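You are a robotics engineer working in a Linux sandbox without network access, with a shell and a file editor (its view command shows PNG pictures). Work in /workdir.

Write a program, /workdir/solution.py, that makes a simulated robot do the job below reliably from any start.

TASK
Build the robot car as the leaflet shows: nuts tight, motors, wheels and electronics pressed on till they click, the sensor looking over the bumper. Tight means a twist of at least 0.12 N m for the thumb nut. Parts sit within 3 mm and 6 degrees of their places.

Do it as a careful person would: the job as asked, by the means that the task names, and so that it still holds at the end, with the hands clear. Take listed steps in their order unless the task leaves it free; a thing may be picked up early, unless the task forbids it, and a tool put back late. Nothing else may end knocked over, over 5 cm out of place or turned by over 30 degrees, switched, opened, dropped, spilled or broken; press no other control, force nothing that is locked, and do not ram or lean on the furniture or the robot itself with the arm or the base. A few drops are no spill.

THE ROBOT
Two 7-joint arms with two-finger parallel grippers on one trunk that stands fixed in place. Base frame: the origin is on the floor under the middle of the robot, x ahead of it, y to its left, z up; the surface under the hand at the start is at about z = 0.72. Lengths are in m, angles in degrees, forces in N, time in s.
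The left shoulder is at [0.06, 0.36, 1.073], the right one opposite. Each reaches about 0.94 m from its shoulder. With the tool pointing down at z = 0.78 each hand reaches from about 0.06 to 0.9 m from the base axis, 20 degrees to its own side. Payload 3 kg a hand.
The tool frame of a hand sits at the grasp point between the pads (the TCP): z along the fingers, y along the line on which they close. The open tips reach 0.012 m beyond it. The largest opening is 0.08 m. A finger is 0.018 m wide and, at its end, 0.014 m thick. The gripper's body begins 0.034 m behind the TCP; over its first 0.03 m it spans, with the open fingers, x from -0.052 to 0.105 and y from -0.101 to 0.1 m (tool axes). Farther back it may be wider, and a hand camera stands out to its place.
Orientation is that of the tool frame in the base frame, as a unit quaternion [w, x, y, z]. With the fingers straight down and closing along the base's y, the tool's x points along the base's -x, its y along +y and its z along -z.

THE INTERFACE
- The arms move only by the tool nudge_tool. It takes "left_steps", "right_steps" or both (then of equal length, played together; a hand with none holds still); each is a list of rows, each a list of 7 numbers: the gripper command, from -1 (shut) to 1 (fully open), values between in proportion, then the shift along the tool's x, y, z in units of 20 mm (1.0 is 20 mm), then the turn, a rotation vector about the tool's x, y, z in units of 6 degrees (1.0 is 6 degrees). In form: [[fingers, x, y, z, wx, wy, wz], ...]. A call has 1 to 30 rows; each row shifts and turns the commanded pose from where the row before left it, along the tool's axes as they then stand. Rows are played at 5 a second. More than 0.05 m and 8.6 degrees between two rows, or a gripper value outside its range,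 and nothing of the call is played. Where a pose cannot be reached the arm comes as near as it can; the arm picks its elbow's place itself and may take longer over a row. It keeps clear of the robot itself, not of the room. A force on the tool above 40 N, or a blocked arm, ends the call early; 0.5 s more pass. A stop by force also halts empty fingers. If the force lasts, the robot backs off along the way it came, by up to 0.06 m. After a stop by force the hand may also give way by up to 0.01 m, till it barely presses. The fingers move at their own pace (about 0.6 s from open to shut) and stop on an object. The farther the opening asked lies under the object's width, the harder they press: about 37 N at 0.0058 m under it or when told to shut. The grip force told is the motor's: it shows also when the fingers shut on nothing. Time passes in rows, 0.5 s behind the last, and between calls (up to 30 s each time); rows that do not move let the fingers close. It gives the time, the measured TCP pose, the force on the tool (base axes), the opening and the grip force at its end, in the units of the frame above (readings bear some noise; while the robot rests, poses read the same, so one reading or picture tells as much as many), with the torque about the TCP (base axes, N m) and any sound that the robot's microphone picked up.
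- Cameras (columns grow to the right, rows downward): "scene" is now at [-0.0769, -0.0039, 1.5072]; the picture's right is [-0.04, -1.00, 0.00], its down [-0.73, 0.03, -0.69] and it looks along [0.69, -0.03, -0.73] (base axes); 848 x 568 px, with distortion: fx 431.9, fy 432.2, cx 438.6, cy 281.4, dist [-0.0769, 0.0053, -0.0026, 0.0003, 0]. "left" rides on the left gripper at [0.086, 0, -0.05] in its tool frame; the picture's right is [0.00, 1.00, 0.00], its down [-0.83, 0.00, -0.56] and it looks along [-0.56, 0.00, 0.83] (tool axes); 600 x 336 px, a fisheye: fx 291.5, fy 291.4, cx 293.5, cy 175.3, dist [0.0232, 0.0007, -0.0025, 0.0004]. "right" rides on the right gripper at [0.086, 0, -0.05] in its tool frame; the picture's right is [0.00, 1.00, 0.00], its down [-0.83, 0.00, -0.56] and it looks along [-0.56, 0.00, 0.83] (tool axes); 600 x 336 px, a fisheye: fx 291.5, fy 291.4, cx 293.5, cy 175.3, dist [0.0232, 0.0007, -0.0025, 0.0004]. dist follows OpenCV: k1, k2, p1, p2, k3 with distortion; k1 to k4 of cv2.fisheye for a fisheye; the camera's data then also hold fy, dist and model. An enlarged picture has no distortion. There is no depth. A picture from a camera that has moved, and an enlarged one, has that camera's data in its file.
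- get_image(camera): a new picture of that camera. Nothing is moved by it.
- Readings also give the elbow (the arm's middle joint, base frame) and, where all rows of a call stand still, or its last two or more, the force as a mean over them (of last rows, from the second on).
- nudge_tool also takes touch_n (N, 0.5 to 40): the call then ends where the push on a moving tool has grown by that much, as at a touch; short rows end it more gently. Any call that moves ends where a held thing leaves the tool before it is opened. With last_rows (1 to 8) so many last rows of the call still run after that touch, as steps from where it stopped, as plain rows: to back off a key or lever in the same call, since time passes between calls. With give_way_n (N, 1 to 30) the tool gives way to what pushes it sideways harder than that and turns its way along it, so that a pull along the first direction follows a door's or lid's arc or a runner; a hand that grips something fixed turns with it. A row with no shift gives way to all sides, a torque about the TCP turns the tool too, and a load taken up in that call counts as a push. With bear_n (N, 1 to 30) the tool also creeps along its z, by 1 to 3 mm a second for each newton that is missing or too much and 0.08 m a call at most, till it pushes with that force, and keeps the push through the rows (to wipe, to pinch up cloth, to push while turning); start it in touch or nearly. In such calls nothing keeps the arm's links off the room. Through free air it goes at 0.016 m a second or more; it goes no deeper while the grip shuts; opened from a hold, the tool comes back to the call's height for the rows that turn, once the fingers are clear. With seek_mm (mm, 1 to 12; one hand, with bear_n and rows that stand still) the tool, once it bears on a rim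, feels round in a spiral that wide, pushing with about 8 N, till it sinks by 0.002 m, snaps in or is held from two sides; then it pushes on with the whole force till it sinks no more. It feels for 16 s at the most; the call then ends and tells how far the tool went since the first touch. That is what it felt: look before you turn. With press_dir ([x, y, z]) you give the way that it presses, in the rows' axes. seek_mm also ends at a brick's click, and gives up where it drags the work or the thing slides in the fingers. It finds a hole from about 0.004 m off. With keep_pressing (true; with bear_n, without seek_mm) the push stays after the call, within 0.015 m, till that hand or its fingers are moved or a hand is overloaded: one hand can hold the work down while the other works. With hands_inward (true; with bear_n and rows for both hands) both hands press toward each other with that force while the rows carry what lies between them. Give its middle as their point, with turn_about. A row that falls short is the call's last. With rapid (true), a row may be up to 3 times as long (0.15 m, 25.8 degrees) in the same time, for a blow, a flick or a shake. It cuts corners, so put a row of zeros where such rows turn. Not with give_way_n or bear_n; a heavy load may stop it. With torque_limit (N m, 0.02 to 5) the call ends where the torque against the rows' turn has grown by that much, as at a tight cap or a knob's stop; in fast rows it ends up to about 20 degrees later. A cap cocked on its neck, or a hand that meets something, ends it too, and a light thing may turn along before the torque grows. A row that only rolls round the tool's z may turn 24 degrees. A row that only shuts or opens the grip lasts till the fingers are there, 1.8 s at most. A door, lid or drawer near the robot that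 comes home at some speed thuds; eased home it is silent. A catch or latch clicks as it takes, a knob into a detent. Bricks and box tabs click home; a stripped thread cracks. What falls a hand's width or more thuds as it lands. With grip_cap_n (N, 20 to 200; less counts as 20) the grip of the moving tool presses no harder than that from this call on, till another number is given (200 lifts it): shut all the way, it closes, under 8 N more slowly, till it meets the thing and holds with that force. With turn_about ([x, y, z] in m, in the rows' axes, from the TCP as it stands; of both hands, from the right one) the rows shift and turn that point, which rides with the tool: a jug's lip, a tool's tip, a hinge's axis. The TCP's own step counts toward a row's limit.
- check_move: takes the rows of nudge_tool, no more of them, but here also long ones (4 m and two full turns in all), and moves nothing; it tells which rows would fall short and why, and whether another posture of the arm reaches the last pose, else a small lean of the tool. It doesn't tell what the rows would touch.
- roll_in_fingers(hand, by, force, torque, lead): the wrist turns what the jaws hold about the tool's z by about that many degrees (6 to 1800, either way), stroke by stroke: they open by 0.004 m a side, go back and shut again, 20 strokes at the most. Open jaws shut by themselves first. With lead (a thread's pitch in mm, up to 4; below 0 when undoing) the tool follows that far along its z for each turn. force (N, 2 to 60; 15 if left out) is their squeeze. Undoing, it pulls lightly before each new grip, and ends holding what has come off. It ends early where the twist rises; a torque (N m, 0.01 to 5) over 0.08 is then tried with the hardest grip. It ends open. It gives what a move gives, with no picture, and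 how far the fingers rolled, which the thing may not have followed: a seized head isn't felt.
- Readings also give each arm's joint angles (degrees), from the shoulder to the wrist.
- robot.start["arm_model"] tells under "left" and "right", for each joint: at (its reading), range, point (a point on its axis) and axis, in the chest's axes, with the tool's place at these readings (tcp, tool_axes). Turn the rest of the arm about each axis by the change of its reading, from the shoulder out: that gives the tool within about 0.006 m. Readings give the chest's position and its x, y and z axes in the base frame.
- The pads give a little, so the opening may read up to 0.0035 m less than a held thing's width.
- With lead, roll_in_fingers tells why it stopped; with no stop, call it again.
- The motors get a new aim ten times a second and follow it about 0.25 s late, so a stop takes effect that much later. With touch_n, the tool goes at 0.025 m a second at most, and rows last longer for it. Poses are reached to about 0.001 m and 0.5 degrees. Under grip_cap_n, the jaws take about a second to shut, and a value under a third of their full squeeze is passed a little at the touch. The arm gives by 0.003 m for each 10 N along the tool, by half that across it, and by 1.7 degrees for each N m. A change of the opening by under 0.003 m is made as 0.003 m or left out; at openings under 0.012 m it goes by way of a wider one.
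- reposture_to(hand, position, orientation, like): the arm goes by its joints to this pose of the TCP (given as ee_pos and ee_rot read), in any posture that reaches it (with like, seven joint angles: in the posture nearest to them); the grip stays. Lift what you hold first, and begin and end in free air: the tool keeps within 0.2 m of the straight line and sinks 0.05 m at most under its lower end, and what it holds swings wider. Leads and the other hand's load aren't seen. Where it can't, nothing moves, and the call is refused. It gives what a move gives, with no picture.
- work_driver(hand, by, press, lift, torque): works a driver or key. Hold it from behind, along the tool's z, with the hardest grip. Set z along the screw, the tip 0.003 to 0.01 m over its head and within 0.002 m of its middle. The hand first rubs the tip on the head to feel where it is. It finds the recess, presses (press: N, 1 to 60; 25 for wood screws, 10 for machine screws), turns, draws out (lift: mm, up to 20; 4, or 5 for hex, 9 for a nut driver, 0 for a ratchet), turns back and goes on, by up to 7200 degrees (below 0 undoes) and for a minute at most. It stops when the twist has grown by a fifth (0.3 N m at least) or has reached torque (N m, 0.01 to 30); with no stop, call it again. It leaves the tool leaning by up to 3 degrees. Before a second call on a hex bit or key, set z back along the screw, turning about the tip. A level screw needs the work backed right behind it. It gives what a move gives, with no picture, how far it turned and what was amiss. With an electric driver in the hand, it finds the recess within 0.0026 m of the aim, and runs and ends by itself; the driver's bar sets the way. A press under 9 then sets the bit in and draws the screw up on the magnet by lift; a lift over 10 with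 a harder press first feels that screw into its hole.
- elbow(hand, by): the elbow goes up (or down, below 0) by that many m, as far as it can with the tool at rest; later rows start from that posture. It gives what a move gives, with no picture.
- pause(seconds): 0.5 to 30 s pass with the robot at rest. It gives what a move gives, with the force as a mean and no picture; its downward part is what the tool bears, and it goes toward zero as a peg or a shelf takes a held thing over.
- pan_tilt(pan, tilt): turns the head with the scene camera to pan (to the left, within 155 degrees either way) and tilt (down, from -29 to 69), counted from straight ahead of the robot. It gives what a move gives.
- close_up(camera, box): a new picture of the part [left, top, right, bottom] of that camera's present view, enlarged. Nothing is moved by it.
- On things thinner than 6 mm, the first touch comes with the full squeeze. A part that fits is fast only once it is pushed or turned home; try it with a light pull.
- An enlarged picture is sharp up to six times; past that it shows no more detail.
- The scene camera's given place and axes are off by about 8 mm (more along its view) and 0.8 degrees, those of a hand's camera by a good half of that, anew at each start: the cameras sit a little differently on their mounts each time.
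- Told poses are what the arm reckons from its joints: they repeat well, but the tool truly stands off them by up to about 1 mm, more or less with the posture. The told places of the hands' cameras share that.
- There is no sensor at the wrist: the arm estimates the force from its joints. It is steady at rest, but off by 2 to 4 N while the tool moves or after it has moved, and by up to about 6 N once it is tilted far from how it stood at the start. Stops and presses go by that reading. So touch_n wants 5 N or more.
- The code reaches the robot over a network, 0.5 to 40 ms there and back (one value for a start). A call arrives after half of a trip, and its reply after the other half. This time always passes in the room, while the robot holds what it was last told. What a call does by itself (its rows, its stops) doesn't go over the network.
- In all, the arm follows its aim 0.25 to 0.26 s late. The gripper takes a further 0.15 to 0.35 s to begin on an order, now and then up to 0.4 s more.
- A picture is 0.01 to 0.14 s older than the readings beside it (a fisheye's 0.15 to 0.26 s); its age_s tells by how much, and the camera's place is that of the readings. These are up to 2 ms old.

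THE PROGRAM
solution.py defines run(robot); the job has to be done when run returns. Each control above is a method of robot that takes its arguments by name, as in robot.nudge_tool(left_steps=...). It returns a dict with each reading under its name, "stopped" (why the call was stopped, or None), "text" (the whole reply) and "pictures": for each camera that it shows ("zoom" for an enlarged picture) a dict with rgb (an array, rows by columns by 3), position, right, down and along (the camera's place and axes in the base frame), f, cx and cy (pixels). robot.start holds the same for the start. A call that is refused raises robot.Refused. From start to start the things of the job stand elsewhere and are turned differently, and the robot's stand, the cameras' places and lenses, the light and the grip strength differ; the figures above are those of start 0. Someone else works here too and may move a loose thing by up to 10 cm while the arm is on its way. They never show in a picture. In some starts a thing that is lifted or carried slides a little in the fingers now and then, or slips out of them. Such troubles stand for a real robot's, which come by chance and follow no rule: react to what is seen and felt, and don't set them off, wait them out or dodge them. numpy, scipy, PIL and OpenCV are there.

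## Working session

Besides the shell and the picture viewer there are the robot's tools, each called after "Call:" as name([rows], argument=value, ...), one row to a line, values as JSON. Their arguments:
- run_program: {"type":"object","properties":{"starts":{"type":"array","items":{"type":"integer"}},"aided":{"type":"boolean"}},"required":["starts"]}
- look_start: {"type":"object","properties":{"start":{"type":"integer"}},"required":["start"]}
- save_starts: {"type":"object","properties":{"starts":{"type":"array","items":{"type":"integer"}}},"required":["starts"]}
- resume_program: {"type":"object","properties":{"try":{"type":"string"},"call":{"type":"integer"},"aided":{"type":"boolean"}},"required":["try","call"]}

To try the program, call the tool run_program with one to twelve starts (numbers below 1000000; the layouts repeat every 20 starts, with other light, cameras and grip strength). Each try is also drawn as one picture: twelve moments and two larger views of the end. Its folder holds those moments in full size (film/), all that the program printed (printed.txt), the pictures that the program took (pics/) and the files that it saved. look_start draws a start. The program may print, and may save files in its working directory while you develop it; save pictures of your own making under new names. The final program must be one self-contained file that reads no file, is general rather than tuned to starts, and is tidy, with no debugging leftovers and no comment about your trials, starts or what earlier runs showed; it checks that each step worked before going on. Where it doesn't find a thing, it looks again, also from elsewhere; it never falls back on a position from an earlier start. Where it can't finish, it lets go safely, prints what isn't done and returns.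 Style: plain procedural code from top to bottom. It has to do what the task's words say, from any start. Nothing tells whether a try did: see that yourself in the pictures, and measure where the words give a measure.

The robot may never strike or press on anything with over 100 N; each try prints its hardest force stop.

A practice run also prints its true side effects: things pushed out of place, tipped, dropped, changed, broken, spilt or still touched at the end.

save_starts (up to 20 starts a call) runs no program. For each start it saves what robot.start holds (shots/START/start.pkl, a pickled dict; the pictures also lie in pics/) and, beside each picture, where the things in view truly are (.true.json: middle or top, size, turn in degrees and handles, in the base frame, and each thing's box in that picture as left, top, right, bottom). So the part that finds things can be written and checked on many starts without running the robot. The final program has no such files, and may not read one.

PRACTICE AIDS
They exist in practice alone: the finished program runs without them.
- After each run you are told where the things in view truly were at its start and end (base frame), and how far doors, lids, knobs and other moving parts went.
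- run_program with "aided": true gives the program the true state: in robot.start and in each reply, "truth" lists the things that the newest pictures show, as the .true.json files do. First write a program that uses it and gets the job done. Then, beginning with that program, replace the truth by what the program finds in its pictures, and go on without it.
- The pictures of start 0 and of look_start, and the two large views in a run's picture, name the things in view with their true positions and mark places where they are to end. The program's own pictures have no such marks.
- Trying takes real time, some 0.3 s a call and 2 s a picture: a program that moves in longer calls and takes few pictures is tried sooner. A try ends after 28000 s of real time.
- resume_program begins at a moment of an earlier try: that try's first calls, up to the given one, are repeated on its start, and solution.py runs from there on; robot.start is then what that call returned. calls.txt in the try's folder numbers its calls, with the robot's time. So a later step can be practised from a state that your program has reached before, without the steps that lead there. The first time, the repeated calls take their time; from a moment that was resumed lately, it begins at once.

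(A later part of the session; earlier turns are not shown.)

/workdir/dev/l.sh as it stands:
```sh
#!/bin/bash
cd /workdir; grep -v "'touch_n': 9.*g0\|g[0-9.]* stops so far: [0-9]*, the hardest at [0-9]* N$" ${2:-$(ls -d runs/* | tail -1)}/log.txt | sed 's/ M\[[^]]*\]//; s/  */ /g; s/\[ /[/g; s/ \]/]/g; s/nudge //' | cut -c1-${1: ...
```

Call:
run_program(starts=[1005,1006,1016,1000])

```text
start 1005: the program ran to its end; ended at 1946 s after 844 calls; force stops 1, the hardest at 40 N; side effects: none; picture: runs/042_start1005/film.png
truly, at the start (base frame, m): battery pack middle [0.622, 0.195, 0.749], turned -90.0 degrees; bumper bar middle [0.477, 0.165, 0.747], turned -90.0 degrees; upper deck middle [0.545, -0.328, 0.749], turned -90.0 degrees; deck spacer middle [0.622, 0.115, 0.753], turned -90.0 degrees; deck spacer middle [0.592, 0.07, 0.753], turned -90.0 degrees; deck spacer middle [0.562, 0.115, 0.753], turned -90.0 degrees; deck spacer middle [0.532, 0.07, 0.753], turned -90.0 degrees; red banded motor middle [0.712, 0.125, 0.751], turned -90.0 degrees; car wheel middle [0.711, 0.208, 0.773], turned -180.0 degrees; blue banded motor middle [0.712, -0.245, 0.751], turned -90.0 degrees; car wheel middle [0.711, -0.328, 0.773], turned 0.0 degrees; thumb nut middle [0.485, 0.018, 0.745], turned -90.0 degrees; thumb nut middle [0.485, -0.034, 0.745], turned -90.0 degrees; thumb nut middle [0.485, -0.086, 0.745], turned -90.0 degrees; thumb nut middle [0.485, -0.138, 0.745], turned -90.0 degrees; control board middle [0.602, -0.23, 0.752], turned -90.0 degrees
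truly, at the end (base frame, m): battery pack middle [0.602, -0.06, 0.777], turned -90.0 degrees; bumper bar middle [0.545, -0.06, 0.775], turned -90.0 degrees; upper deck middle [0.639, -0.06, 0.803], turned -90.0 degrees; deck spacer middle [0.711, -0.079, 0.781], turned -104.0 degrees; deck spacer middle [0.711, -0.04, 0.781], turned -90.0 degrees; deck spacer middle [0.566, -0.079, 0.781], turned -31.0 degrees; deck spacer middle [0.567, -0.041, 0.781], turned -33.0 degrees; red banded motor middle [0.68, -0.022, 0.779], turned -90.0 degrees; car wheel middle [0.66, 0.005, 0.779], turned 179.0 degrees; blue banded motor middle [0.68, -0.098, 0.779], turned -90.0 degrees; car wheel middle [0.661, -0.124, 0.779], turned 2.0 degrees; thumb nut middle [0.566, -0.041, 0.803], turned 147.0 degrees; thumb nut middle [0.71, -0.041, 0.803], turned 136.0 degrees; thumb nut middle [0.71, -0.079, 0.803], turned 173.0 degrees; thumb nut middle [0.566, -0.079, 0.803], turned 165.0 degrees; control board middle [0.665, -0.06, 0.812], turned -90.0 degrees

start 1006: the program ran to its end; ended at 1866 s after 833 calls; force stops 1, the hardest at 40 N; side effects: none; picture: runs/042_start1006/film.png
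truly, at the start (base frame, m): battery pack middle [0.522, 0.295, 0.749], turned -90.0 degrees; bumper bar middle [0.377, 0.265, 0.747], turned -90.0 degrees; upper deck middle [0.445, -0.228, 0.749], turned -90.0 degrees; deck spacer middle [0.522, 0.215, 0.753], turned -90.0 degrees; deck spacer middle [0.492, 0.17, 0.753], turned -90.0 degrees; deck spacer middle [0.462, 0.215, 0.753], turned -90.0 degrees; deck spacer middle [0.432, 0.17, 0.753], turned -90.0 degrees; red banded motor middle [0.612, 0.225, 0.751], turned -90.0 degrees; car wheel middle [0.611, 0.308, 0.773], turned -180.0 degrees; blue banded motor middle [0.612, -0.145, 0.751], turned -90.0 degrees; car wheel middle [0.611, -0.228, 0.773], turned 0.0 degrees; thumb nut middle [0.385, 0.118, 0.745], turned -90.0 degrees; thumb nut middle [0.385, 0.066, 0.745], turned -90.0 degrees; thumb nut middle [0.385, 0.014, 0.745], turned -90.0 degrees; thumb nut middle [0.385, -0.038, 0.745], turned -90.0 degrees; control board middle [0.502, -0.13, 0.752], turned -90.0 degrees
truly, at the end (base frame, m): battery pack middle [0.499, 0.041, 0.777], turned -90.0 degrees; bumper bar middle [0.444, 0.041, 0.775], turned -90.0 degrees; upper deck middle [0.538, 0.04, 0.803], turned -90.0 degrees; deck spacer middle [0.61, 0.022, 0.781], turned -121.0 degrees; deck spacer middle [0.61, 0.06, 0.781], turned -88.0 degrees; deck spacer middle [0.466, 0.021, 0.781], turned -36.0 degrees; deck spacer middle [0.466, 0.059, 0.781], turned -30.0 degrees; red banded motor middle [0.579, 0.079, 0.779], turned -90.0 degrees; car wheel middle [0.559, 0.105, 0.779], turned 179.0 degrees; blue banded motor middle [0.58, 0.003, 0.779], turned -90.0 degrees; car wheel middle [0.56, -0.024, 0.779], turned 1.0 degrees; thumb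 nut middle [0.466, 0.059, 0.803], turned 179.0 degrees; thumb nut middle [0.61, 0.06, 0.803], turned -46.0 degrees; thumb nut middle [0.61, 0.022, 0.803], turned -17.0 degrees; thumb nut middle [0.466, 0.021, 0.803], turned -38.0 degrees; control board middle [0.564, 0.04, 0.812], turned -90.0 degrees

start 1016: the program ran to its end; ended at 1837 s after 818 calls; force stops 0; side effects: none; picture: runs/042_start1016/film.png
truly, at the start (base frame, m): battery pack middle [0.672, 0.095, 0.749], turned -90.0 degrees; bumper bar middle [0.527, 0.065, 0.747], turned -90.0 degrees; upper deck middle [0.595, -0.428, 0.749], turned -90.0 degrees; deck spacer middle [0.672, 0.015, 0.753], turned -90.0 degrees; deck spacer middle [0.642, -0.03, 0.753], turned -90.0 degrees; deck spacer middle [0.612, 0.015, 0.753], turned -90.0 degrees; deck spacer middle [0.582, -0.03, 0.753], turned -90.0 degrees; red banded motor middle [0.762, 0.025, 0.751], turned -90.0 degrees; car wheel middle [0.761, 0.108, 0.773], turned -180.0 degrees; blue banded motor middle [0.762, -0.345, 0.751], turned -90.0 degrees; car wheel middle [0.761, -0.428, 0.773], turned 0.0 degrees; thumb nut middle [0.535, -0.082, 0.745], turned -90.0 degrees; thumb nut middle [0.535, -0.134, 0.745], turned -90.0 degrees; thumb nut middle [0.535, -0.186, 0.745], turned -90.0 degrees; thumb nut middle [0.535, -0.238, 0.745], turned -90.0 degrees; control board middle [0.652, -0.33, 0.752], turned -90.0 degrees
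truly, at the end (base frame, m): battery pack middle [0.652, -0.16, 0.777], turned -90.0 degrees; bumper bar middle [0.594, -0.16, 0.775], turned -90.0 degrees; upper deck middle [0.689, -0.159, 0.803], turned -90.0 degrees; deck spacer middle [0.761, -0.178, 0.781], turned -104.0 degrees; deck spacer middle [0.761, -0.14, 0.781], turned -74.0 degrees; deck spacer middle [0.617, -0.178, 0.781], turned -151.0 degrees; deck spacer middle [0.617, -0.14, 0.781], turned -154.0 degrees; red banded motor middle [0.73, -0.121, 0.779], turned -89.0 degrees; car wheel middle [0.71, -0.095, 0.779], turned -179.0 degrees; blue banded motor middle [0.73, -0.197, 0.779], turned -90.0 degrees; car wheel middle [0.71, -0.224, 0.779], turned 1.0 degrees; thumb nut middle [0.616, -0.141, 0.803], turned 159.0 degrees; thumb nut middle [0.76, -0.14, 0.803], turned -134.0 degrees; thumb nut middle [0.76, -0.178, 0.803], turned 174.0 degrees; thumb nut middle [0.616, -0.179, 0.803], turned 178.0 degrees; control board middle [0.715, -0.16, 0.812], turned -90.0 degrees

start 1000: the program ran to its end; ended at 1773 s after 779 calls; force stops 0; side effects: none; picture: runs/042_start1000/film.png
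truly, at the start (base frame, m): battery pack middle [0.672, 0.195, 0.749], turned -90.0 degrees; bumper bar middle [0.527, 0.165, 0.747], turned -90.0 degrees; upper deck middle [0.595, -0.328, 0.749], turned -90.0 degrees; deck spacer middle [0.672, 0.115, 0.753], turned -90.0 degrees; deck spacer middle [0.642, 0.07, 0.753], turned -90.0 degrees; deck spacer middle [0.612, 0.115, 0.753], turned -90.0 degrees; deck spacer middle [0.582, 0.07, 0.753], turned -90.0 degrees; red banded motor middle [0.762, 0.125, 0.751], turned -90.0 degrees; car wheel middle [0.761, 0.208, 0.773], turned 180.0 degrees; blue banded motor middle [0.762, -0.245, 0.751], turned -90.0 degrees; car wheel middle [0.761, -0.328, 0.773], turned 0.0 degrees; thumb nut middle [0.535, 0.018, 0.745], turned -90.0 degrees; thumb nut middle [0.535, -0.034, 0.745], turned -90.0 degrees; thumb nut middle [0.535, -0.086, 0.745], turned -90.0 degrees; thumb nut middle [0.535, -0.138, 0.745], turned -90.0 degrees; control board middle [0.652, -0.23, 0.752], turned -90.0 degrees
truly, at the end (base frame, m): battery pack middle [0.65, -0.06, 0.777], turned -90.0 degrees; bumper bar middle [0.594, -0.06, 0.775], turned -90.0 degrees; upper deck middle [0.688, -0.06, 0.803], turned -90.0 degrees; deck spacer middle [0.76, -0.079, 0.781], turned -87.0 degrees; deck spacer middle [0.76, -0.04, 0.781], turned -75.0 degrees; deck spacer middle [0.616, -0.079, 0.781], turned -28.0 degrees; deck spacer middle [0.616, -0.041, 0.781], turned -25.0 degrees; red banded motor middle [0.73, -0.022, 0.779], turned -90.0 degrees; car wheel middle [0.71, 0.005, 0.779], turned 180.0 degrees; blue banded motor middle [0.73, -0.098, 0.779], turned -90.0 degrees; car wheel middle [0.71, -0.124, 0.779], turned 1.0 degrees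; thumb nut middle [0.616, -0.041, 0.803], turned 154.0 degrees; thumb nut middle [0.76, -0.04, 0.803], turned 139.0 degrees; thumb nut middle [0.76, -0.078, 0.803], turned 160.0 degrees; thumb nut middle [0.616, -0.079, 0.803], turned 157.0 degrees; control board middle [0.714, -0.06, 0.812], turned -90.0 degrees
```

```bash
cd /workdir; for s in 1005 1006 1016 1000; do echo "=== $s"; grep -nE "^[a-z].*: |looking again|lying|relay|shove|way out|FAILED|NOT SEEN|limit at 40|seek_mm|feel|out of reach|left the tool" runs/042_start$s/log.txt | sed 's/ M\[[^]]*\]//; s/  */ /g' | cut -c1-210; done
```

```text
=== 1005
3: feel right 768.90 seen 763.91
136: #332 nudge {} [-219.25 14.34 -21.77 -0.77 0.23 104.78] F[-0.3 0.8 -0.8] w0.0 g24.8 stopped in row 5: the held thing left the tool; the commanded pose is now the measured one
137:nut: the nut slipped out of the fingers
140: lying nut at [-143. 27. -23.] up [0. 0. 1.] lean 0 [0.66, 0.7, 0.59] [] 7s
177: #545 nudge {} [-80.66 57.22 -22.01 0.19 -0.03 81.8 ] F[-1.1 0.9 -0.8] w0.0 g27.2 stopped in row 4: the held thing left the tool; the commanded pose is now the measured one
178:nut: the nut slipped out of the fingers
180: lying nut at [-146. 76. -23.] up [0. 0. 1.] lean 0 [0.65, 0.71, 0.66] [] 9s
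191: #616 nudge {} [-66.09 17.72 47.8 ] F[-0.1 0.1 0.7] w16.9 g20.2 stopped in row 2: the force on the tool passed its limit at 40 N (the readings are from after the stop); the commanded pose is now the measure
217: #750 nudge {'bear_n': 8, 'seek_mm': 4} [-2.21 -0.45 2.76 -0.24 -0.14 -0.48] F[-2.1 1.8 6. ] w11.6 g35.3 the left tool went since the first touch: [-0.0031, 0.0005, -0.0055] | stopped in row 8: it sank and 
=== 1006
3: feel left 768.20 seen 754.26
23: measure FAILED blue motor [0.77, 0.0]
24:blue motor: the blue motor is not where it was
26: lying blue motor at [ 76. -98. -17.] up [0. 0. 1.] lean 0 [0.73, 0.7, 0.65] [] 24s
122: #309 nudge {} [ -3.06 161.28 7.96 0.67 0.86 -29.64] F[0.4 1.6 0.6] w0.0 g29.0 stopped in row 7: the held thing left the tool; the commanded pose is now the measured one
123:spacer: the spacer slipped out of the fingers
126: lying spacer at [-69. 160. -15.] up [0. 0. 1.] lean 0 [0.78, 0.82, 0.76] [] 12s
184: #616 nudge {} [-73.33 16.05 42.3 ] F[-1.1 0.4 2.1] w22.4 g0.0 stopped in row 24: the force on the tool passed its limit at 40 N (the readings are from after the stop); the commanded pose is now the measure
=== 1016
3: feel right 768.30 seen 761.18
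203: #724 nudge {'bear_n': 8, 'seek_mm': 4} [-2.36 -0.32 3.18 0.61 -1.05 0.02] F[-2. -1.4 6.1] w11.5 g34.9 the right tool went since the first touch: [-0.0019, -0.0009, -0.0041] | stopped in row 8: it sank and 
=== 1000
3: feel right 768.10 seen 764.81
63: measure FAILED bumper [0.86, 0.01]
64:bumper: the bumper is not where it was
66: lying bumper at [-174. 148. -21.] up [0. 0. 1.] lean 0 [0.64, 0.81, 0.83] [] 21s
199: #684 nudge {'bear_n': 8, 'seek_mm': 4} [-2.33 -0.22 2.02 -0.68 0.26 0.01] F[-0.2 0.1 6.1] w11.3 g42.8 the left tool went since the first touch: [-0.003, -0.0001, -0.0055] | stopped in row 8: it sank and be
```

```bash
cd /workdir; ls; ls runs | tail -20; wc -l src/*.py; diff -r src /tmp/src_v5 && echo same
```

```text
dev
pics
runs
shots
solution.py
src
start0
031_start111
035_start76
036_start76
037_start73
037_start77
038_start73
038_start78
039_start73
039_start78
040_start78
041_start1000
041_start1001
041_start1005
041_start1006
041_start1014
041_start1016
042_start1000
042_start1005
042_start1006
042_start1016
  303 src/a_shapes.py
   61 src/a_zparts.py
  203 src/b_vision.py
  227 src/c_robot.py
  422 src/d_find.py
  250 src/e_plan.py
  223 src/f_handle.py
   74 src/g_run.py
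 1763 total
same
```

```bash
cd /workdir; cat src/f_handle.py
```

```text
# ---------------------------------------------------------------- measuring with a hand's camera

def measure(hand, thing, grip, within=200):
    """Looks at the thing from two places over the tool's pose 'grip' (in the thing's axes) and gives its pose. Only
    what lies within that distance of the tool is pictured."""
    shape, pose = SHAPES[thing["kind"]], pose_of(thing)
    spread = (5, 5, 1.5, 0.3, 0.3, 0.01 if PARTS[thing["kind"]]["period"] == 1 else 4)
    focus = shape["points"][norm(shape["points"][:, :2] - grip[:2, 3], axis=1) < within]
    places = [aloft(pose @ grip @ frame((x, y, -100))) for x, y in ((-45, 0), (0, 60), (0, -60), (0, 0))]
    travel(hand, next((place for place in places if reachable(hand, place)), aloft(pose @ grip)))
    first = look(hand, apply(pose, focus), thing, 20)
    starts = search(first, shape, [stepped(pose, (0, 0, 0, 0, 0, a)) for a in (-4, 0, 4)], 20, 2) + [pose]
    match, seen = best_fit([first], shape, pose, spread, starts)
    if match > 0.25:
        cross(hand, backed(seen @ grip, 42))
        views = [first, look(hand, apply(seen, focus), thing)]
        match, seen = best_fit(views, shape, pose, spread, search(views[1], shape, [seen], 5) + [seen, pose])
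        if match > 0.3 and min(agreement(view, shape, seen) for view in views) > 0.18:
            return seen
    raise Trouble(f"the {thing['kind']} is not where it was")


def measure_held(hand, thing):
    """Corrects where the thing sits in the fingers. False if it should show there and does not."""
    shape, pose = SHAPES[thing["kind"]], pose_of(thing)
    view = look(hand, apply(pose, shape["points"]), thing)
    if len(visible_edges(view, shape, pose)[0]) < 0.3 * len(visible_edges(dict(view, blockers=[]), shape, pose)[0]):
        return True
    to_tool = inv(now["tool"][hand])
    view["eye"] = to_tool @ view["eye"]
    view["blockers"] = [(other, to_tool @ where, grow) for other, where, grow in view["blockers"]]
    held = fit([view], shape, thing["pose"], (0.5, 0.5, 0.3, 0.5, 1, 0.5), 1.5)
    guesses = [stepped(thing["pose"], (0, 0, z, 0, lean, 0)) for z in range(-3, 10, 2) for lean in range(-12, 13, 3)]
    match, slid = locate(view, shape, guesses, (2, 0.5, 2, 0.5, 3, 0.5), 6, 4)
    doubt = 0.04 + 0.01 * norm(step_between(held, slid)[:3])
    best = slid if match > max(agreement(view, shape, held) + doubt, 0.3) else held
    if agreement(view, shape, best) < 0.2:
        return False
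    thing["pose"] = best
    return True


# ---------------------------------------------------------------- taking a part and putting it on

def take(hand, thing, grip, width):
    """Closes the fingers on the part and draws it out from under whatever hangs over it."""
    now["opening"][hand] = min(width + 10, 80)
    thing["pose"] = measure(hand, thing, grip)
    goal = thing["pose"] @ grip
    stopped = move(hand, goal, pace=10, touch_n=9)["stopped"]
    if stopped or norm((goal - now["tool"][hand])[:3, 3]) > 4 or not settle(hand, goal):
        now["failed grips"].append(goal)
        raise Trouble(f"the fingers did not get round the {thing['kind']}")
    set_opening(hand, 0)
    off = step_between(inv(grip), inv(now["tool"][hand]) @ thing["pose"])
    thing.update(on=hand, pose=stepped(inv(grip), off * (1, 0, 1, 0, 1, 0)), width=now["width"][hand])
    if abs(thing["width"] - width + 1) > 3 or not measure_held(hand, thing):
        let_go(hand, thing)
        now["failed grips"].append(goal)
        raise Trouble(f"the fingers did not close well on the {thing['kind']}")
    shift = way_out(thing)
    if shift is not None:
        move(hand, frame(shift + UP) @ goal, pace=3, touch_n=6)


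def let_go(hand, thing):
    thing.update(on=None, pose=pose_of(thing))
    set_opening(hand, thing["width"] + 6)


def put_down(hand, thing, spot):
    carry(hand, thing, lifted(spot, 12))
    measure_held(hand, thing)
    move(hand, spot @ inv(thing["pose"]), pace=2, touch_n=6)
    let_go(hand, thing)
    thing["pose"] = spot
    withdraw(hand)


def enter(hand, thing, seat, way):
    """Leads the part into its place with a light push, and feels round if it stops on the rim. True if it went in.
    A wheel is not felt in, since that could lift the car."""
    part = PARTS[thing["kind"]]
    move(hand, frame(way * (part["lead"] + 5)) @ now["tool"][hand], pace=2, touch_n=8)
    for options in [{}] + [dict(seek_mm=4)] * (thing["kind"] != "wheel"):
        press(hand, way, 8 if options else 5, **options)
        miss = (seat - pose_of(thing))[:3, 3]
        deep = miss @ way < part["rests"] + min((part["lead"] - part["rests"]) / 2, 2.5)
        if "snap" in now["heard"] or (deep and norm(np.cross(miss, way)) < 4):
            return True
    return False


def click_home(hand, way):
    """Presses harder and harder till the click is heard, then eases off."""
    for force in (16, 20, 23, 26, 30, 30):
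        if "snap" not in now["heard"]:
            press(hand, way, force)
    press(hand, way, 5)
    return "snap" in now["heard"]


def insert(hand, thing, seat):
    """Brings the held part onto its seat. After a miss it aims a little to one side."""
    part = PARTS[thing["kind"]]
    way = -seat[:3, 1 if thing["kind"] == "wheel" else 2]
    ready, sides = frame(-way * (part["lead"] + 3)) @ seat, (seat[:3, 0], np.cross(way, seat[:3, 0]))
    carry(hand, thing, lifted(ready, 12))
    for aside in [np.zeros(3)] + [side * distance for distance in (1.2, -1.2) for side in sides]:
        if not measure_held(hand, thing):
            raise Trouble(f"the {thing['kind']} has shifted in the fingers")
        aim = frame(aside) @ ready @ inv(thing["pose"])
        move(hand, aim, pace=6)
        settle(hand, aim)
        now["heard"] = ""
        if enter(hand, thing, seat, way) and (not part.get("clicks") or click_home(hand, way)):
            return
        back = frame(way * ((aim - now["tool"][hand])[:3, 3] @ way)) @ now["tool"][hand]
        move(hand, back, lifted(aim, 12), pace=3)
    raise Trouble(f"the {thing['kind']} did not go home")


def holds_twist(hand, start, opening):
    """Turns the nut slowly with the hardest grip. True if that ends at the twist that counts as tight."""
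    settle(hand, start)
    play(hand, [roll(opening, 5)] * 2 + [row(0)])
    stopped = play(hand, [roll(0, 4)] * 10, torque_limit=TIGHT)["stopped"]
    set_opening(hand, opening)
    return "torque" in str(stopped)


def screw_down(hand, nut, seat, grip):
    """Starts the nut that the hand holds on its stud, runs it down stroke by stroke and tightens it."""
    light, free = nut["width"] - 3, nut["width"] + 6
    stroke = [row(light)] + [roll(light, SWING / 1.5)] * 3 + [row(free)] + [roll(free, -SWING / 1.5)] * 3
    for _ in range(3):
        move(hand, seat @ about("z", -SWING) @ inv(seat) @ now["tool"][hand], rest=0, bear_n=5)
        let_go(hand, nut)
        for height in np.arange(PARTS["nut"]["rests"], -3, -3 * 2 * SWING / 360 * PITCH):
            start = lifted(seat, max(height, 0) + 0.5) @ about("z", SWING) @ grip
            if height < 0 and holds_twist(hand, start, free) and holds_twist(hand, start, free):
                return
            settle(hand, start)
            play(hand, stroke * 3)
        settle(hand, lifted(seat, 3) @ grip)
        set_opening(hand, 0)
        if now["width"][hand] < light:
            raise Trouble("the nut has come off its stud")
    set_opening(hand, free)
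    raise Defeat("a nut does not get tight")


def roll_over(hand, tool):
    """Tips the bar between the fingers, at that pose of the tool, onto its next face: one pad pushes it on and up."""
    set_opening(hand, 26)
    start, *arc = [frame(tool[:3, 1] * ahead + UP * up) @ tool for ahead, up in ((2, 5), (5, 6), (12, 12), (24, 14))]
    go(hand, start, pace=10)
    move(hand, *arc, pace=1.5)
    withdraw(hand)


def shove(thing):
    """Pushes the part along the mat into the open, and gives where it should then be."""
    hand, tool, shift = plan_shove(thing)
    now["opening"][hand] = 0
    now["failed grips"].append(tool)
    travel(hand, backed(tool, 42))
    if not move(hand, tool, pace=10, touch_n=8)["stopped"]:
        move(hand, frame(shift) @ tool, pace=5, touch_n=8)
    gone = (now["tool"][hand] - tool)[:3, 3] * (1, 1, 0)
    withdraw(hand)
    return frame(gone) @ thing["pose"]


def relay(thing, goal):
    """Moves a part that cannot be mounted as it lies to a better place on the mat, and stands it up if it can."""
    kind, fallen, route = thing["kind"], lean_of(thing["pose"]) > 8, plan_relay(thing, goal)
    if route:
        hand, grip, width, spot = route
        take(hand, thing, grip, width)
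        put_down(hand, thing, spot)
        if needs_rolling(kind, spot):
            roll_over(hand, spot @ grip)
    else:
        thing["pose"] = shove(thing)
    if fallen or not route:
        forget([thing])
        pose = inspect(kind, apply(thing["pose"], SHAPES[kind]["middle"]))
        if pose is None:
            raise Trouble(f"the {kind} did not stay where it was put")
        thing["pose"] = pose
        now["things"].append(thing)


def mount_part(thing, host, seat):
    """Takes the part, puts it on its seat on the host and looks whether it is there."""
    kind, goal = thing["kind"], pose_of(host) @ seat
    for _ in range(5):
        route = plan(thing, thing["pose"], goal)
        if route:
            break
        relay(thing, goal)
    else:
        raise Trouble(f"the {kind} does not stand up")
    hand, grip, width, goal = route
    seat = inv(pose_of(host)) @ goal
    seen = measure(hand, host, seat @ grip, 70)
    if host["on"] is None:
        host["pose"] = levelled(seen, host["pose"][2, 3])
    take(hand, thing, grip, width)
    insert(hand, thing, seen @ seat)
    if kind == "nut":
        screw_down(hand, thing, seen @ seat, grip)
    else:
        let_go(hand, thing)
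    thing.update(on=host, pose=seat, fast=kind == "nut" or "clicks" in PARTS[kind])
    withdraw(hand)
    miss = step_between(seen @ seat, measure(hand, thing, grip))
    if norm(miss[:2]) > 2.5 or abs(miss[2]) > 3.5 or norm(miss[3:]) > 5:
        raise Trouble(f"the {kind} looks to be {norm(miss[:3]):.1f} mm and {norm(miss[3:]):.1f} degrees off its seat")
    thing["fast"] = True
```

```bash
cd /workdir; cat src/g_run.py; cat src/c_robot.py
```

```text
# ---------------------------------------------------------------- the job

def begin(robot):
    start, cameras = robot.start, HANDS + ("scene",)
    now.update(robot=robot, tool={}, width={}, joints={}, parked={}, opening={hand: 80.0 for hand in HANDS}, heard="",
               things=[], holders=[], mount={camera: np.eye(4) for camera in cameras}, wide=dict(start["pictures"]),
               head=start["head pan, tilt"], mat=frame(UP * (TABLE + MAT_OVER_TABLE)))
    remember(start)
    now["lens"] = {hand: inv(now["tool"][hand]) @ camera_pose(now["wide"][hand]) for hand in HANDS}
    now["shoulder"] = {hand: 1000 * np.add(start["chest position"], start["arm_model"][hand]["point"][0])
                       for hand in HANDS}


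def clear_hands():
    """Puts down what the hands still hold and takes them away."""
    for hand in HANDS:
        thing = held_by(hand)
        if thing is not None:
            end = frame(-UP * SHAPES[thing["kind"]]["points"][:, 2].min())
            spot = next(free_spots(hand, thing, inv(thing["pose"]), thing["width"], lifted(end, 1)), None)
            if spot is None:
                raise Defeat(f"there is no room to put the {thing['kind']} down")
            put_down(hand, thing, spot)
        elif aloft(now["tool"][hand])[2, 3] > now["tool"][hand][2, 3] + 42:
            withdraw(hand)
    park_both()


def survey():
    """Calibrates the cameras and finds the parts."""
    for _ in range(3):
        try:
            calibrate()
            return find_parts()
        except Trouble as trouble:
            print(f"{trouble}; looking again")
    raise Defeat("the kit was not made out")


def do_step(kind, host_kind, seat):
    """One step of the leaflet. After a trouble the part is looked for again and the step begins anew."""
    host, thing = next(thing for thing in now["things"] if thing["kind"] == host_kind), None
    now["failed grips"] = []
    for attempt in range(8):
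        try:
            if attempt or not loose(kind):
                clear_hands()
                follow_car()
                find_again(kind, thing)
            thing = min(loose(kind), key=lambda thing: norm((pose_of(thing) - pose_of(host) @ seat)[:3, 3]))
            return mount_part(thing, host, seat)
        except Trouble as trouble:
            print(f"{kind}: {trouble}")
            if thing is not None and thing["fast"]:
                return None
    raise Defeat(f"the {kind} could not be mounted")


def run(robot):
    begin(robot)
    steps = list(STEPS)
    try:
        survey()
        while steps:
            do_step(*steps[0])
            steps.pop(0)
    except (Trouble, Defeat, robot.Refused) as reason:
        print(f"Stopped: {reason}. Not done: {', '.join(kind for kind, _, _ in steps)}.")
    try:
        clear_hands()
    except (Trouble, Defeat, robot.Refused) as reason:
        print(f"The hands may not be clear: {reason}.")


# ---------------------------------------------------------------- moving and taking pictures

def remember(reply):
    """Keeps a reply's readings."""
    for hand in HANDS:
        if hand + "_ee_pos" in reply:
            w, x, y, z = reply[hand + "_ee_rot"]
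            turn = Rotation.from_quat([x, y, z, w]).as_rotvec(degrees=True)
            now["tool"][hand] = frame(np.array(reply[hand + "_ee_pos"]) * 1000, turn)
            now["width"][hand] = reply[hand + "_width"] * 1000
            now["joints"][hand] = np.array(reply[hand + "_joint angles"])
    now["heard"] += str(reply.get("heard", ""))
    return reply


def call(control, **arguments):
    return remember(getattr(now["robot"], control)(**arguments))


def wrist_of(tool):
    return apply(tool, (0, 0, -207))


def stretch(hand, pose):
    """The distance from the shoulder to the wrist for this pose of the tool."""
    arm = wrist_of(pose) - now["shoulder"][hand]
    ahead = arm @ pose[:3, 2]
    return np.hypot(np.sqrt(arm @ arm - ahead ** 2) - 88, ahead)


def twist(hand, pose):
    """How far the last joint stands from the middle of its range, and the tool's heading counted without wrapping."""
    arm = wrist_of(pose) - now["shoulder"][hand]
    middle = np.degrees(np.arctan2(arm[1], arm[0])) - 45 * SIDE[hand]
    heading = np.degrees(np.arctan2(-pose[0, 1] - pose[1, 0], pose[1, 1] - pose[0, 0]))
    off = (heading - middle + 180) % 360 - 180
    return off, middle + off


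def wrist_bend(hand, pose):
    """How far the tool bends down from the line of the forearm. Below 0 the wrist soon meets a stop."""
    arm, length = wrist_of(pose) - now["shoulder"][hand], stretch(hand, pose)
    forearm = np.arctan2(-arm[2], norm(arm[:2])) + np.arccos((length ** 2 + 393 ** 2 - 326 ** 2) / (2 * 393 * length))
    return np.degrees(np.arctan2(-pose[2, 2], pose[:2, 2] @ arm[:2] / norm(arm[:2])) - forearm) - 12


def reachable(hand, pose):
    return 230 < stretch(hand, pose) < 712 and abs(twist(hand, pose)[0]) < 155


def row(opening, step=np.zeros(6)):
    return [float(v) for v in (opening / 40 - 1, *(step[:3] / 20), *(step[3:] / 6))]


def roll(opening, angle):
    return row(opening, np.r_[np.zeros(5), angle])


def held_by(hand):
    return next((thing for thing in now["things"] if thing["on"] == hand), None)


def line(hand, start, goal, pace):
    """Poses along a straight line, with the wrist turning the way that keeps it off its stop."""
    ends = []
    for pose in (start, goal):
        heading = twist(hand, pose)[1]
        ends.append(np.r_[pose[:3, 3], turn_of(pose @ inv(about("z", heading) @ DOWN)), heading])
    span = ends[1] - ends[0]
    count = int(max(norm(span[:3]) / pace, (norm(span[3:6]) + abs(span[6])) / 8)) + 1
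    return [frame(at[:3], at[3:6]) @ about("z", at[6]) @ DOWN for at in np.linspace(*ends, count + 1)[1:]]


def backed(tool, distance):
    """The tool drawn up along its pads."""
    way = UP - tool[:3, 1] * tool[2, 1]
    return frame(way / norm(way) * distance) @ tool


def within_reach(hand, pose):
    """The pose, shifted level if it is too near or too far for the arm."""
    while not 250 < stretch(hand, pose) < 700:
        inward = (now["shoulder"][hand] - pose[:3, 3]) * (0.02, 0.02, 0)
        pose = frame(inward * np.sign(stretch(hand, pose) - 500)) @ pose
    return pose


def play(hand, rows, **options):
    for first in range(0, len(rows), 30):
        reply = call("nudge_tool", **{hand + "_steps": rows[first:first + 30]}, **options)
        thing = held_by(hand)
        if thing is not None and now["width"][hand] < thing["width"] - 4:
            thing.update(on=None, pose=pose_of(thing))
            raise Trouble(f"the {thing['kind']} slipped out of the fingers")
        if reply["stopped"]:
            break
    return reply


def move(hand, *goals, pace=45, rest=2, **options):
    """Goes through the poses in turn and rests for so many rows."""
    poses = [now["tool"][hand]]
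    for goal in goals:
        poses += line(hand, poses[-1], goal, pace)
    steps = [step_between(np.eye(4), inv(a) @ b) for a, b in zip(poses, poses[1:])] + [np.zeros(6)] * rest
    return play(hand, [row(now["opening"][hand], step) for step in steps], **options)


def settle(hand, goal):
    """Goes to the pose as exactly as the arm can."""
    for _ in range(4):
        miss = np.abs(step_between(now["tool"][hand], goal))
        if miss[:3].max() < 0.55 and miss[3:].max() < 0.35:
            break
        move(hand, goal)
    return norm(step_between(now["tool"][hand], goal)[:3]) < 2


def press(hand, way, force, **options):
    direction = [float(v) for v in now["tool"][hand][:3, :3].T @ way]
    return play(hand, [row(now["opening"][hand])] * 8, bear_n=force, press_dir=direction, **options)


def withdraw(hand):
    move(hand, backed(now["tool"][hand], 42), pace=10)


def set_opening(hand, opening):
    now["opening"][hand] = min(opening, 80)
    play(hand, [row(now["opening"][hand])] * 3)


def go(hand, *goals, pace=45):
    """A move through free air."""
    reply = move(hand, *goals, pace=pace)
    if reply["stopped"] or norm(now["tool"][hand][:3, 3] - goals[-1][:3, 3]) > 12:
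        raise Trouble(f"the {hand} hand did not get through: {reply['stopped'] or 'out of reach'}")


def mat_height():
    return now["mat"][2, 3]


def aloft(tool):
    """The tool's pose, raised till the whole hand is over everything on the mat."""
    return lifted(tool, max(mat_height() + CLEARANCE - apply(tool, hand_points(80))[:, 2].min(), 0))


def cross(hand, goal):
    """Up over everything on the mat, across, and down to the pose."""
    start = now["tool"][hand]
    far = norm(goal[:2, 3] - start[:2, 3]) > 15 or norm(step_between(start, goal)[3:]) > 10
    go(hand, *([aloft(start), aloft(goal), goal] if far else [goal]))


def park(hand):
    """To the hand's own side, out of the head camera's view. The elbow wanders with time and is brought back."""
    spot = placed(DOWN, now["shoulder"][hand] + (340, 130 * SIDE[hand], -40))
    if norm(now["tool"][hand][:3, 3] - spot[:3, 3]) > 20:
        cross(hand, spot)
    posture = now["parked"].setdefault(hand, now["joints"][hand])
    if np.abs(now["joints"][hand] - posture).max() > 12:
        with contextlib.suppress(now["robot"].Refused):
            call("reposture_to", hand=hand, position=(spot[:3, 3] / 1000).tolist(), orientation=[0, 0, 1, 0],
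                 like=posture.tolist())


def park_both():
    for hand in HANDS:
        park(hand)


def travel(hand, goal):
    for other in HANDS:
        if other != hand:
            park(other)
    cross(hand, goal)


def fingers(tool, width):
    return [(SHAPES["finger"], tool @ about("z", angle) @ frame((0, width / 2, 0))) for angle in (0, 180)]


def hand_shapes(tool, width):
    return fingers(tool, width) + [(SHAPES["palm"], tool)]


def hand_points(width):
    return np.vstack([apply(pose, shape["points"]) for shape, pose in hand_shapes(np.eye(4), width)])


def snap(camera, points, margin=8):
    """An enlarged picture of those points."""
    wide = now["wide"][camera]
    eye = camera_pose(wide) if camera == "scene" else now["tool"][camera] @ now["lens"][camera]
    seen = apply(inv(eye @ now["mount"][camera]), points)
    aside = norm(seen[:, :2], axis=1) + 1e-9
    angle = np.minimum(np.arctan2(aside, seen[:, 2]), 1.2)
    radius = angle if wide.get("model") == "fisheye" else np.tan(angle) * (1 + wide["dist"][0] * angle ** 2)
    pixels = (wide["cx"], wide["cy"]) + wide["f"] * seen[:, :2] * (radius / aside)[:, None]
    size, spare = np.array(wide["rgb"].shape[1::-1]), margin * wide["f"] / norm(seen, axis=1).min()
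    low, high = np.clip(pixels.min(0) - spare, 0, size), np.clip(pixels.max(0) + spare, 0, size)
    half = np.maximum((high - low) / 2, 45)
    centre = np.clip((low + high) / 2, half, size - half)
    reply = call("close_up", camera=camera, box=[int(v) for v in (*(centre - half), *(centre + half))])
    picture = reply["pictures"]["zoom"]
    return view_of(picture, placed(camera_pose(picture), eye[:3, 3]), now["mount"][camera])


def blockers(apart=None):
    return [(SHAPES[thing["kind"]], pose_of(thing), 0.4) for thing in now["things"] if thing is not apart]


def look(hand, points, apart=None, margin=8):
    """A hand's picture of those points, with its fingers and all but one thing noted as what may hide them."""
    own = [(*finger, 0.8) for finger in fingers(now["tool"][hand], now["width"][hand])]
    view = snap(hand, points, margin)
    view["blockers"] = blockers(apart) + own
    return view


def pose_of(thing):
    """A thing's 'pose' counts from the hand or the thing that it is 'on', or else from the base."""
    on = thing["on"]
    return thing["pose"] if on is None else (now["tool"][on] if on in HANDS else pose_of(on)) @ thing["pose"]
```

```bash
cd /workdir; sed -n 175,215p runs/042_start1005/log.txt | cut -c1-260; echo ------; sed -n 165,205p runs/042_start1006/log.txt | cut -c1-260
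```

```text
  held nut [-0.38 -0.12  0.17  0.11  0.04 -0.01] [0.52] w17.0 
  took nut right facing 90 tilt 0 at [ 0.  0. 15.] stretch 496
   #545 nudge {} [-80.66  57.22 -22.01   0.19  -0.03  81.8 ] F[-1.1  0.9 -0.8] M[-0.16, 0.03, 0.0] w0.0 g27.2 stopped in row 4: the held thing left the tool; the commanded pose is now the measured one
nut: the nut slipped out of the fingers
  parts board [ -29 -170    0]; shield [-129 -170    0]; servo [-81 285   0]; sensor [-87 231  90]; nut [-146  -78    0]; nut [-146   76    0]
  lying nut at [-146.   76.  -23.] up [0. 0. 1.] lean 0 [0.65, 0.71, 0.66] [] 9s
   #558 repos {'position': [0.4002, 0.49019999999999997, 1.0329], 'orientation': [0, 0, 1, 0], 'like': [-6.7, -31.1, -14.0, 154.4, -8.7, 56.2, -14.0]} [-231.95  548.6   264.1 ] F[-1.3  0.1 -1. ] M[-0.06, -0.15, 0.09] w80.0 g0.1 
  measure chassis [ 0.27 -0.16  0.1  -0.05 -0.09 -0.02] [0.71, 0.71]
  measure nut [ 0.62 -0.51  1.13 -0.24  0.01  0.  ] [0.65, 0.63]
   #567 nudge {'touch_n': 9} [-145.9    76.11  -11.9 ] F[ 0.4 -0.5  0.5] M[-0.02, 0.22, -0.02] w28.1 g0.2 
  held nut [ 0.1  -0.3   0.57  0.05 -0.05 -0.03] [0.51] w17.0 
  took nut right facing -0 tilt 0 at [ 0.  0. 15.] stretch 494
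  held nut [ 0.03  0.25  0.18 -0.07 -0.47 -0.01] [0.36] w16.9 
   #577 nudge {'touch_n': 8} [-0.68  0.09  6.01 -0.14  0.18 -0.24] F[-0.5  0.1  0.2] M[-0.04, -0.01, -0.01] w16.9 g35.1 stopped in row 6: touch
   #578 nudge {'bear_n': 5} [-0.68  0.19  6.01 -0.14  0.18 -0.24] F[-2.2 -1.   4.7] M[-0.06, 0.01, -0.01] w16.9 g34.8 
   #579 nudge {'bear_n': 5} [-65.19  18.02  50.9 ] F[-1.4 -0.5  4.7] M[-0.06, 0.11, 0.13] w16.9 g35.2 
   #616 nudge {} [-66.09  17.72  47.8 ] F[-0.1  0.1  0.7] M[0.0, -0.04, -0.07] w16.9 g20.2 stopped in row 2: the force on the tool passed its limit at 40 N (the readings are from after the stop); the commanded pose is now the measured one
   #639 nudge {'torque_limit': 0.22} [-62.69  19.62  45.5 ] F[1.1 0.2 0.5] M[-0.14, 0.22, -0.01] w16.9 g34.7 stopped in row 3: the torque grew by the amount asked; the commanded pose is now the measured one
   #645 nudge {'torque_limit': 0.22} [-64.29  18.42  46.2 ] F[-0.4  0.4  0.1] M[-0.06, 0.16, -0.08] w16.9 g35.2 stopped in row 5: the torque grew by the amount asked; the commanded pose is now the measured one
  measure nut [ 0.44  0.2   1.35 -0.03  0.32 -0.  ] [0.52, 0.37]
== state 14 at call 651 t=1500.8
  measure chassis [ 0.68  0.08  0.18  0.01 -0.06  0.06] [0.72, 0.75]
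  measure nut [ 0.9  -0.14  0.22 -0.13  0.05 -0.  ] [0.66, 0.57]
   #660 nudge {'touch_n': 9} [-144.58  -78.69  -13.6 ] F[-0.3  0.6  1.2] M[-0.17, -0.03, -0.11] w27.9 g0.0 
  held nut [-0.48 -0.2  -0.43  0.01 -0.21  0.03] [0.62] w16.9 
  took nut right facing 75 tilt 0 at [ 0.  0. 15.] stretch 409
  held nut [ 0.07  0.14 -0.21  0.3   0.32  0.02] [0.3] w16.9 
   #668 nudge {'touch_n': 8} [-0.18  0.2   5.63 -0.08  0.23  0.07] F[ 0.3  1.8 -0.2] M[-0.26, 0.07, 0.11] w16.9 g35.2 stopped in row 7: touch
   #669 nudge {'bear_n': 5} [-0.18  0.3   5.63 -0.08  0.23  0.07] F[-1.5  0.8  4.7] M[-0.27, 0.1, 0.11] w16.9 g34.6 
   #670 nudge {'bear_n': 5} [-64.89 -19.98  49.8 ] F[-1.5 -0.6  4.5] M[-0.24, 0.18, 0.03] w16.9 g35.0 
   #719 nudge {'torque_limit': 0.22} [-64.59 -19.88  45.1 ] F[1.5 0.9 0.9] M[-0.2, 0.37, -0.06] w16.9 g34.8 stopped in row 8: the torque grew by the amount asked; the commanded pose is now the measured one
   #723 nudge {'torque_limit': 0.22} [-64.79 -20.18  44.9 ] F[ 0.6 -0.5  0. ] M[-0.04, 0.23, -0.15] w16.8 g35.5 stopped in row 7: the torque grew by the amount asked; the commanded pose is now the measured one
  measure nut [ 0.26 -0.25  1.23 -0.06  0.16  0.  ] [0.43, 0.34]
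== state 15 at call 729 t=1706.2
  measure deck [-0.32  1.64  0.1  -0.   -0.17  0.03] [0.57, 0.56]
  measure servo [-1.25  0.18  1.23 -0.13  0.22  0.21] [0.64, 0.55]
   #739 nudge {'touch_n': 9} [-82.42 285.52  -6.7 ] F[-1.8  0.3 -0.9] M[-0.06, -0.27, 0.06] w22.3 g0.1 
  held servo [ 0.52  0.34  0.15 -0.29  0.74  0.1 ] [0.46] w11.6 
  took servo left facing -0 tilt 0 at [ 0.  0. 21.] stretch 432
  held servo [-0.22  0.02 -0.08 -0.15 -0.25 -0.1 ] [0.37] w11.6 
   #748 nudge {'touch_n': 8} [ 1.19 -0.92  8.46  0.1  -0.14  0.09] F[-2.1  0.8 -0.7] M[-0.2, -0.18, -0.01] w11.6 g34.8 stopped in row 4: touch
------
  held nut [ 0.04  0.11  0.42 -0.07 -0.02  0.03] [0.47] w16.8 
  took nut left facing -120 tilt 0 at [ 0.  0. 15.] stretch 402
  held nut [0.06 0.18 0.15 0.05 0.21 0.02] [0.43] w16.8 
   #480 nudge {'touch_n': 8} [-0.32  0.23  7.04 -0.2   0.08 -0.04] F[-0.1  1.1  0.4] M[-0.19, -0.16, 0.14] w16.8 g37.1 stopped in row 4: touch
   #481 nudge {'bear_n': 5} [-0.32  0.16  7.04 -0.09  0.07 -0.04] F[-1.6  2.2  4.4] M[-0.17, -0.12, 0.13] w16.8 g36.8 
   #482 nudge {'bear_n': 5} [ 79.09 -19.97  50.3 ] F[-2.3  3.8  5.5] M[-0.3, -0.22, 0.18] w16.8 g37.3 
   #537 nudge {'torque_limit': 0.22} [ 79.69 -19.27  43.9 ] F[ 0.8  1.7 -0.4] M[-0.25, 0.13, 0.04] w16.9 g36.3 stopped in row 3: the torque grew by the amount asked; the commanded pose is now the measured one
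   #542 nudge {'torque_limit': 0.22} [ 79.79 -19.07  43.9 ] F[-0.7  1.  -0.9] M[-0.17, -0.32, -0.14] w16.9 g37.0 stopped in row 3: the torque grew by the amount asked; the commanded pose is now the measured one
  measure nut [-0.65  0.09  1.4  -0.01  0.18  0.  ] [0.47, 0.49]
== state 13 at call 548 t=1215.1
  measure chassis [-0.59 -0.32  0.51 -0.01  0.26 -0.  ] [0.67, 0.64]
  measure nut [ 0.01 -0.06  0.73  0.06 -0.04  0.  ] [0.63, 0.51]
   #557 nudge {'touch_n': 9} [-145.66   77.72  -12.3 ] F[-0.9  0.9  1.2] M[-0.2, -0.14, 0.25] w27.9 g0.1 
  held nut [-0.12  0.17  0.21  0.04 -0.05 -0.04] [0.47] w16.8 
  took nut left facing -75 tilt 0 at [ 0.  0. 15.] stretch 336
  held nut [-0.12 -0.02  0.05  0.    0.24 -0.03] [0.36] w16.8 
   #566 nudge {'touch_n': 8} [-0.03  0.09  5.05 -0.17 -0.01 -0.02] F[-1.   1.6  1.8] M[-0.26, -0.42, 0.22] w16.8 g37.1 stopped in row 7: touch
   #567 nudge {'bear_n': 5} [-0.03 -0.01  5.05 -0.17 -0.01  0.09] F[-1.9  2.5  4.5] M[-0.27, -0.39, 0.19] w16.8 g36.7 
   #568 nudge {'bear_n': 5} [-65.73  18.26  50.3 ] F[-1.8 -0.3  3.9] M[-0.12, -0.15, 0.07] w16.8 g36.5 
   #616 nudge {} [-73.33  16.05  42.3 ] F[-1.1  0.4  2.1] M[-0.1, -0.1, 0.15] w22.4 g0.0 stopped in row 24: the force on the tool passed its limit at 40 N (the readings are from after the stop); the commanded pose is now the measured one
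   #627 nudge {'torque_limit': 0.22} [-62.33  20.56  47.1 ] F[ 0.   0.1 -3.2] M[-0.17, 0.04, -0.06] w16.5 g36.4 stopped in row 3: the torque grew by the amount asked; the commanded pose is now the measured one
   #634 nudge {'torque_limit': 0.22} [-61.63  20.36  43.5 ] F[-2.  -0.1  0. ] M[-0.27, -0.17, -0.16] w16.7 g37.1 stopped in row 4: the torque grew by the amount asked; the commanded pose is now the measured one
  measure nut [ 0.52  0.85  1.04 -0.15  0.15 -0.  ] [0.49, 0.33]
== state 14 at call 640 t=1429.3
   #642 repos {'position': [0.4001, 0.4899, 1.033], 'orientation': [0, 0, 1, 0], 'like': [-7.7, -31.0, -13.0, 154.4, -8.1, 56.1, -14.3]} [-131.84  448.93  265.2 ] F[-1.4  0.8  0.7] M[-0.18, -0.4, 0.13] w22.5 g0.0 
  measure chassis [-0.17  1.19 -0.19  0.15  0.    0.06] [0.78, 0.73]
  measure nut [-0.21  0.97 -0.69 -0.01 -0.12 -0.  ] [0.51, 0.55]
   #651 nudge {'touch_n': 9} [-145.88  -77.78  -14.  ] F[ 0.5  0.2 -0.8] M[0.08, 0.03, -0.06] w27.4 g0.1 
  held nut [-0.1  -0.36 -0.57 -0.1  -0.75 -0.01] [0.46] w17.1 
  took nut right facing 90 tilt 0 at [ 0.  0. 15.] stretch 388
  held nut [ 0.27  0.05 -0.05 -0.02  0.26 -0.  ] [0.46] w17.1 
   #660 nudge {'touch_n': 8} [-0.03 -0.29  5.64 -0.01  0.09 -0.03] F[-1.   1.3  1. ] M[-0.05, -0.2, -0.14] w17.1 g36.4 stopped in row 5: touch
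   #661 nudge {'bear_n': 5} [-0.03 -0.19  5.64 -0.01  0.09 -0.03] F[-2.4 -1.9  4.6] M[-0.06, -0.19, -0.13] w17.1 g37.7 
   #662 nudge {'bear_n': 5} [-65.51 -18.84  48.7 ] F[-0.3  0.9  3.3] M[-0.06, -0.17, -0.14] w17.1 g36.9 
   #710 nudge {'torque_limit': 0.22} [-65.71 -19.44  45.4 ] F[-1.  -1.2 -1. ] M[0.08, -0.27, -0.25] w16.9 g36.9 stopped in row 3: the torque grew by the amount asked; the commanded pose is now the measured one
   #714 nudge {'torque_limit': 0.22} [-65.31 -19.04  44.6 ] F[ 0.  -3.5  0. ] M[0.1, -0.08, -0.17] w16.9 g36.5 stopped in row 3: the torque grew by the amount asked; the commanded pose is now the measured one
  measure nut [-0.3  -0.09  0.16 -0.11 -0.27  0.  ] [0.53, 0.46]
== state 15 at call 720 t=1635.1
  measure deck [ 0.31 -0.22  0.66 -0.04 -0.07 -0.37] [0.58, 0.6]
  measure servo [-0.27  0.44  1.18 -0.03  0.16  0.46] [0.62, 0.53]
   #730 nudge {'touch_n': 9} [-81.76 285.35  -5.9 ] F[-1.3  1.1  0.2] M[-0.34, -0.26, 0.21] w22.5 g0.0 
```

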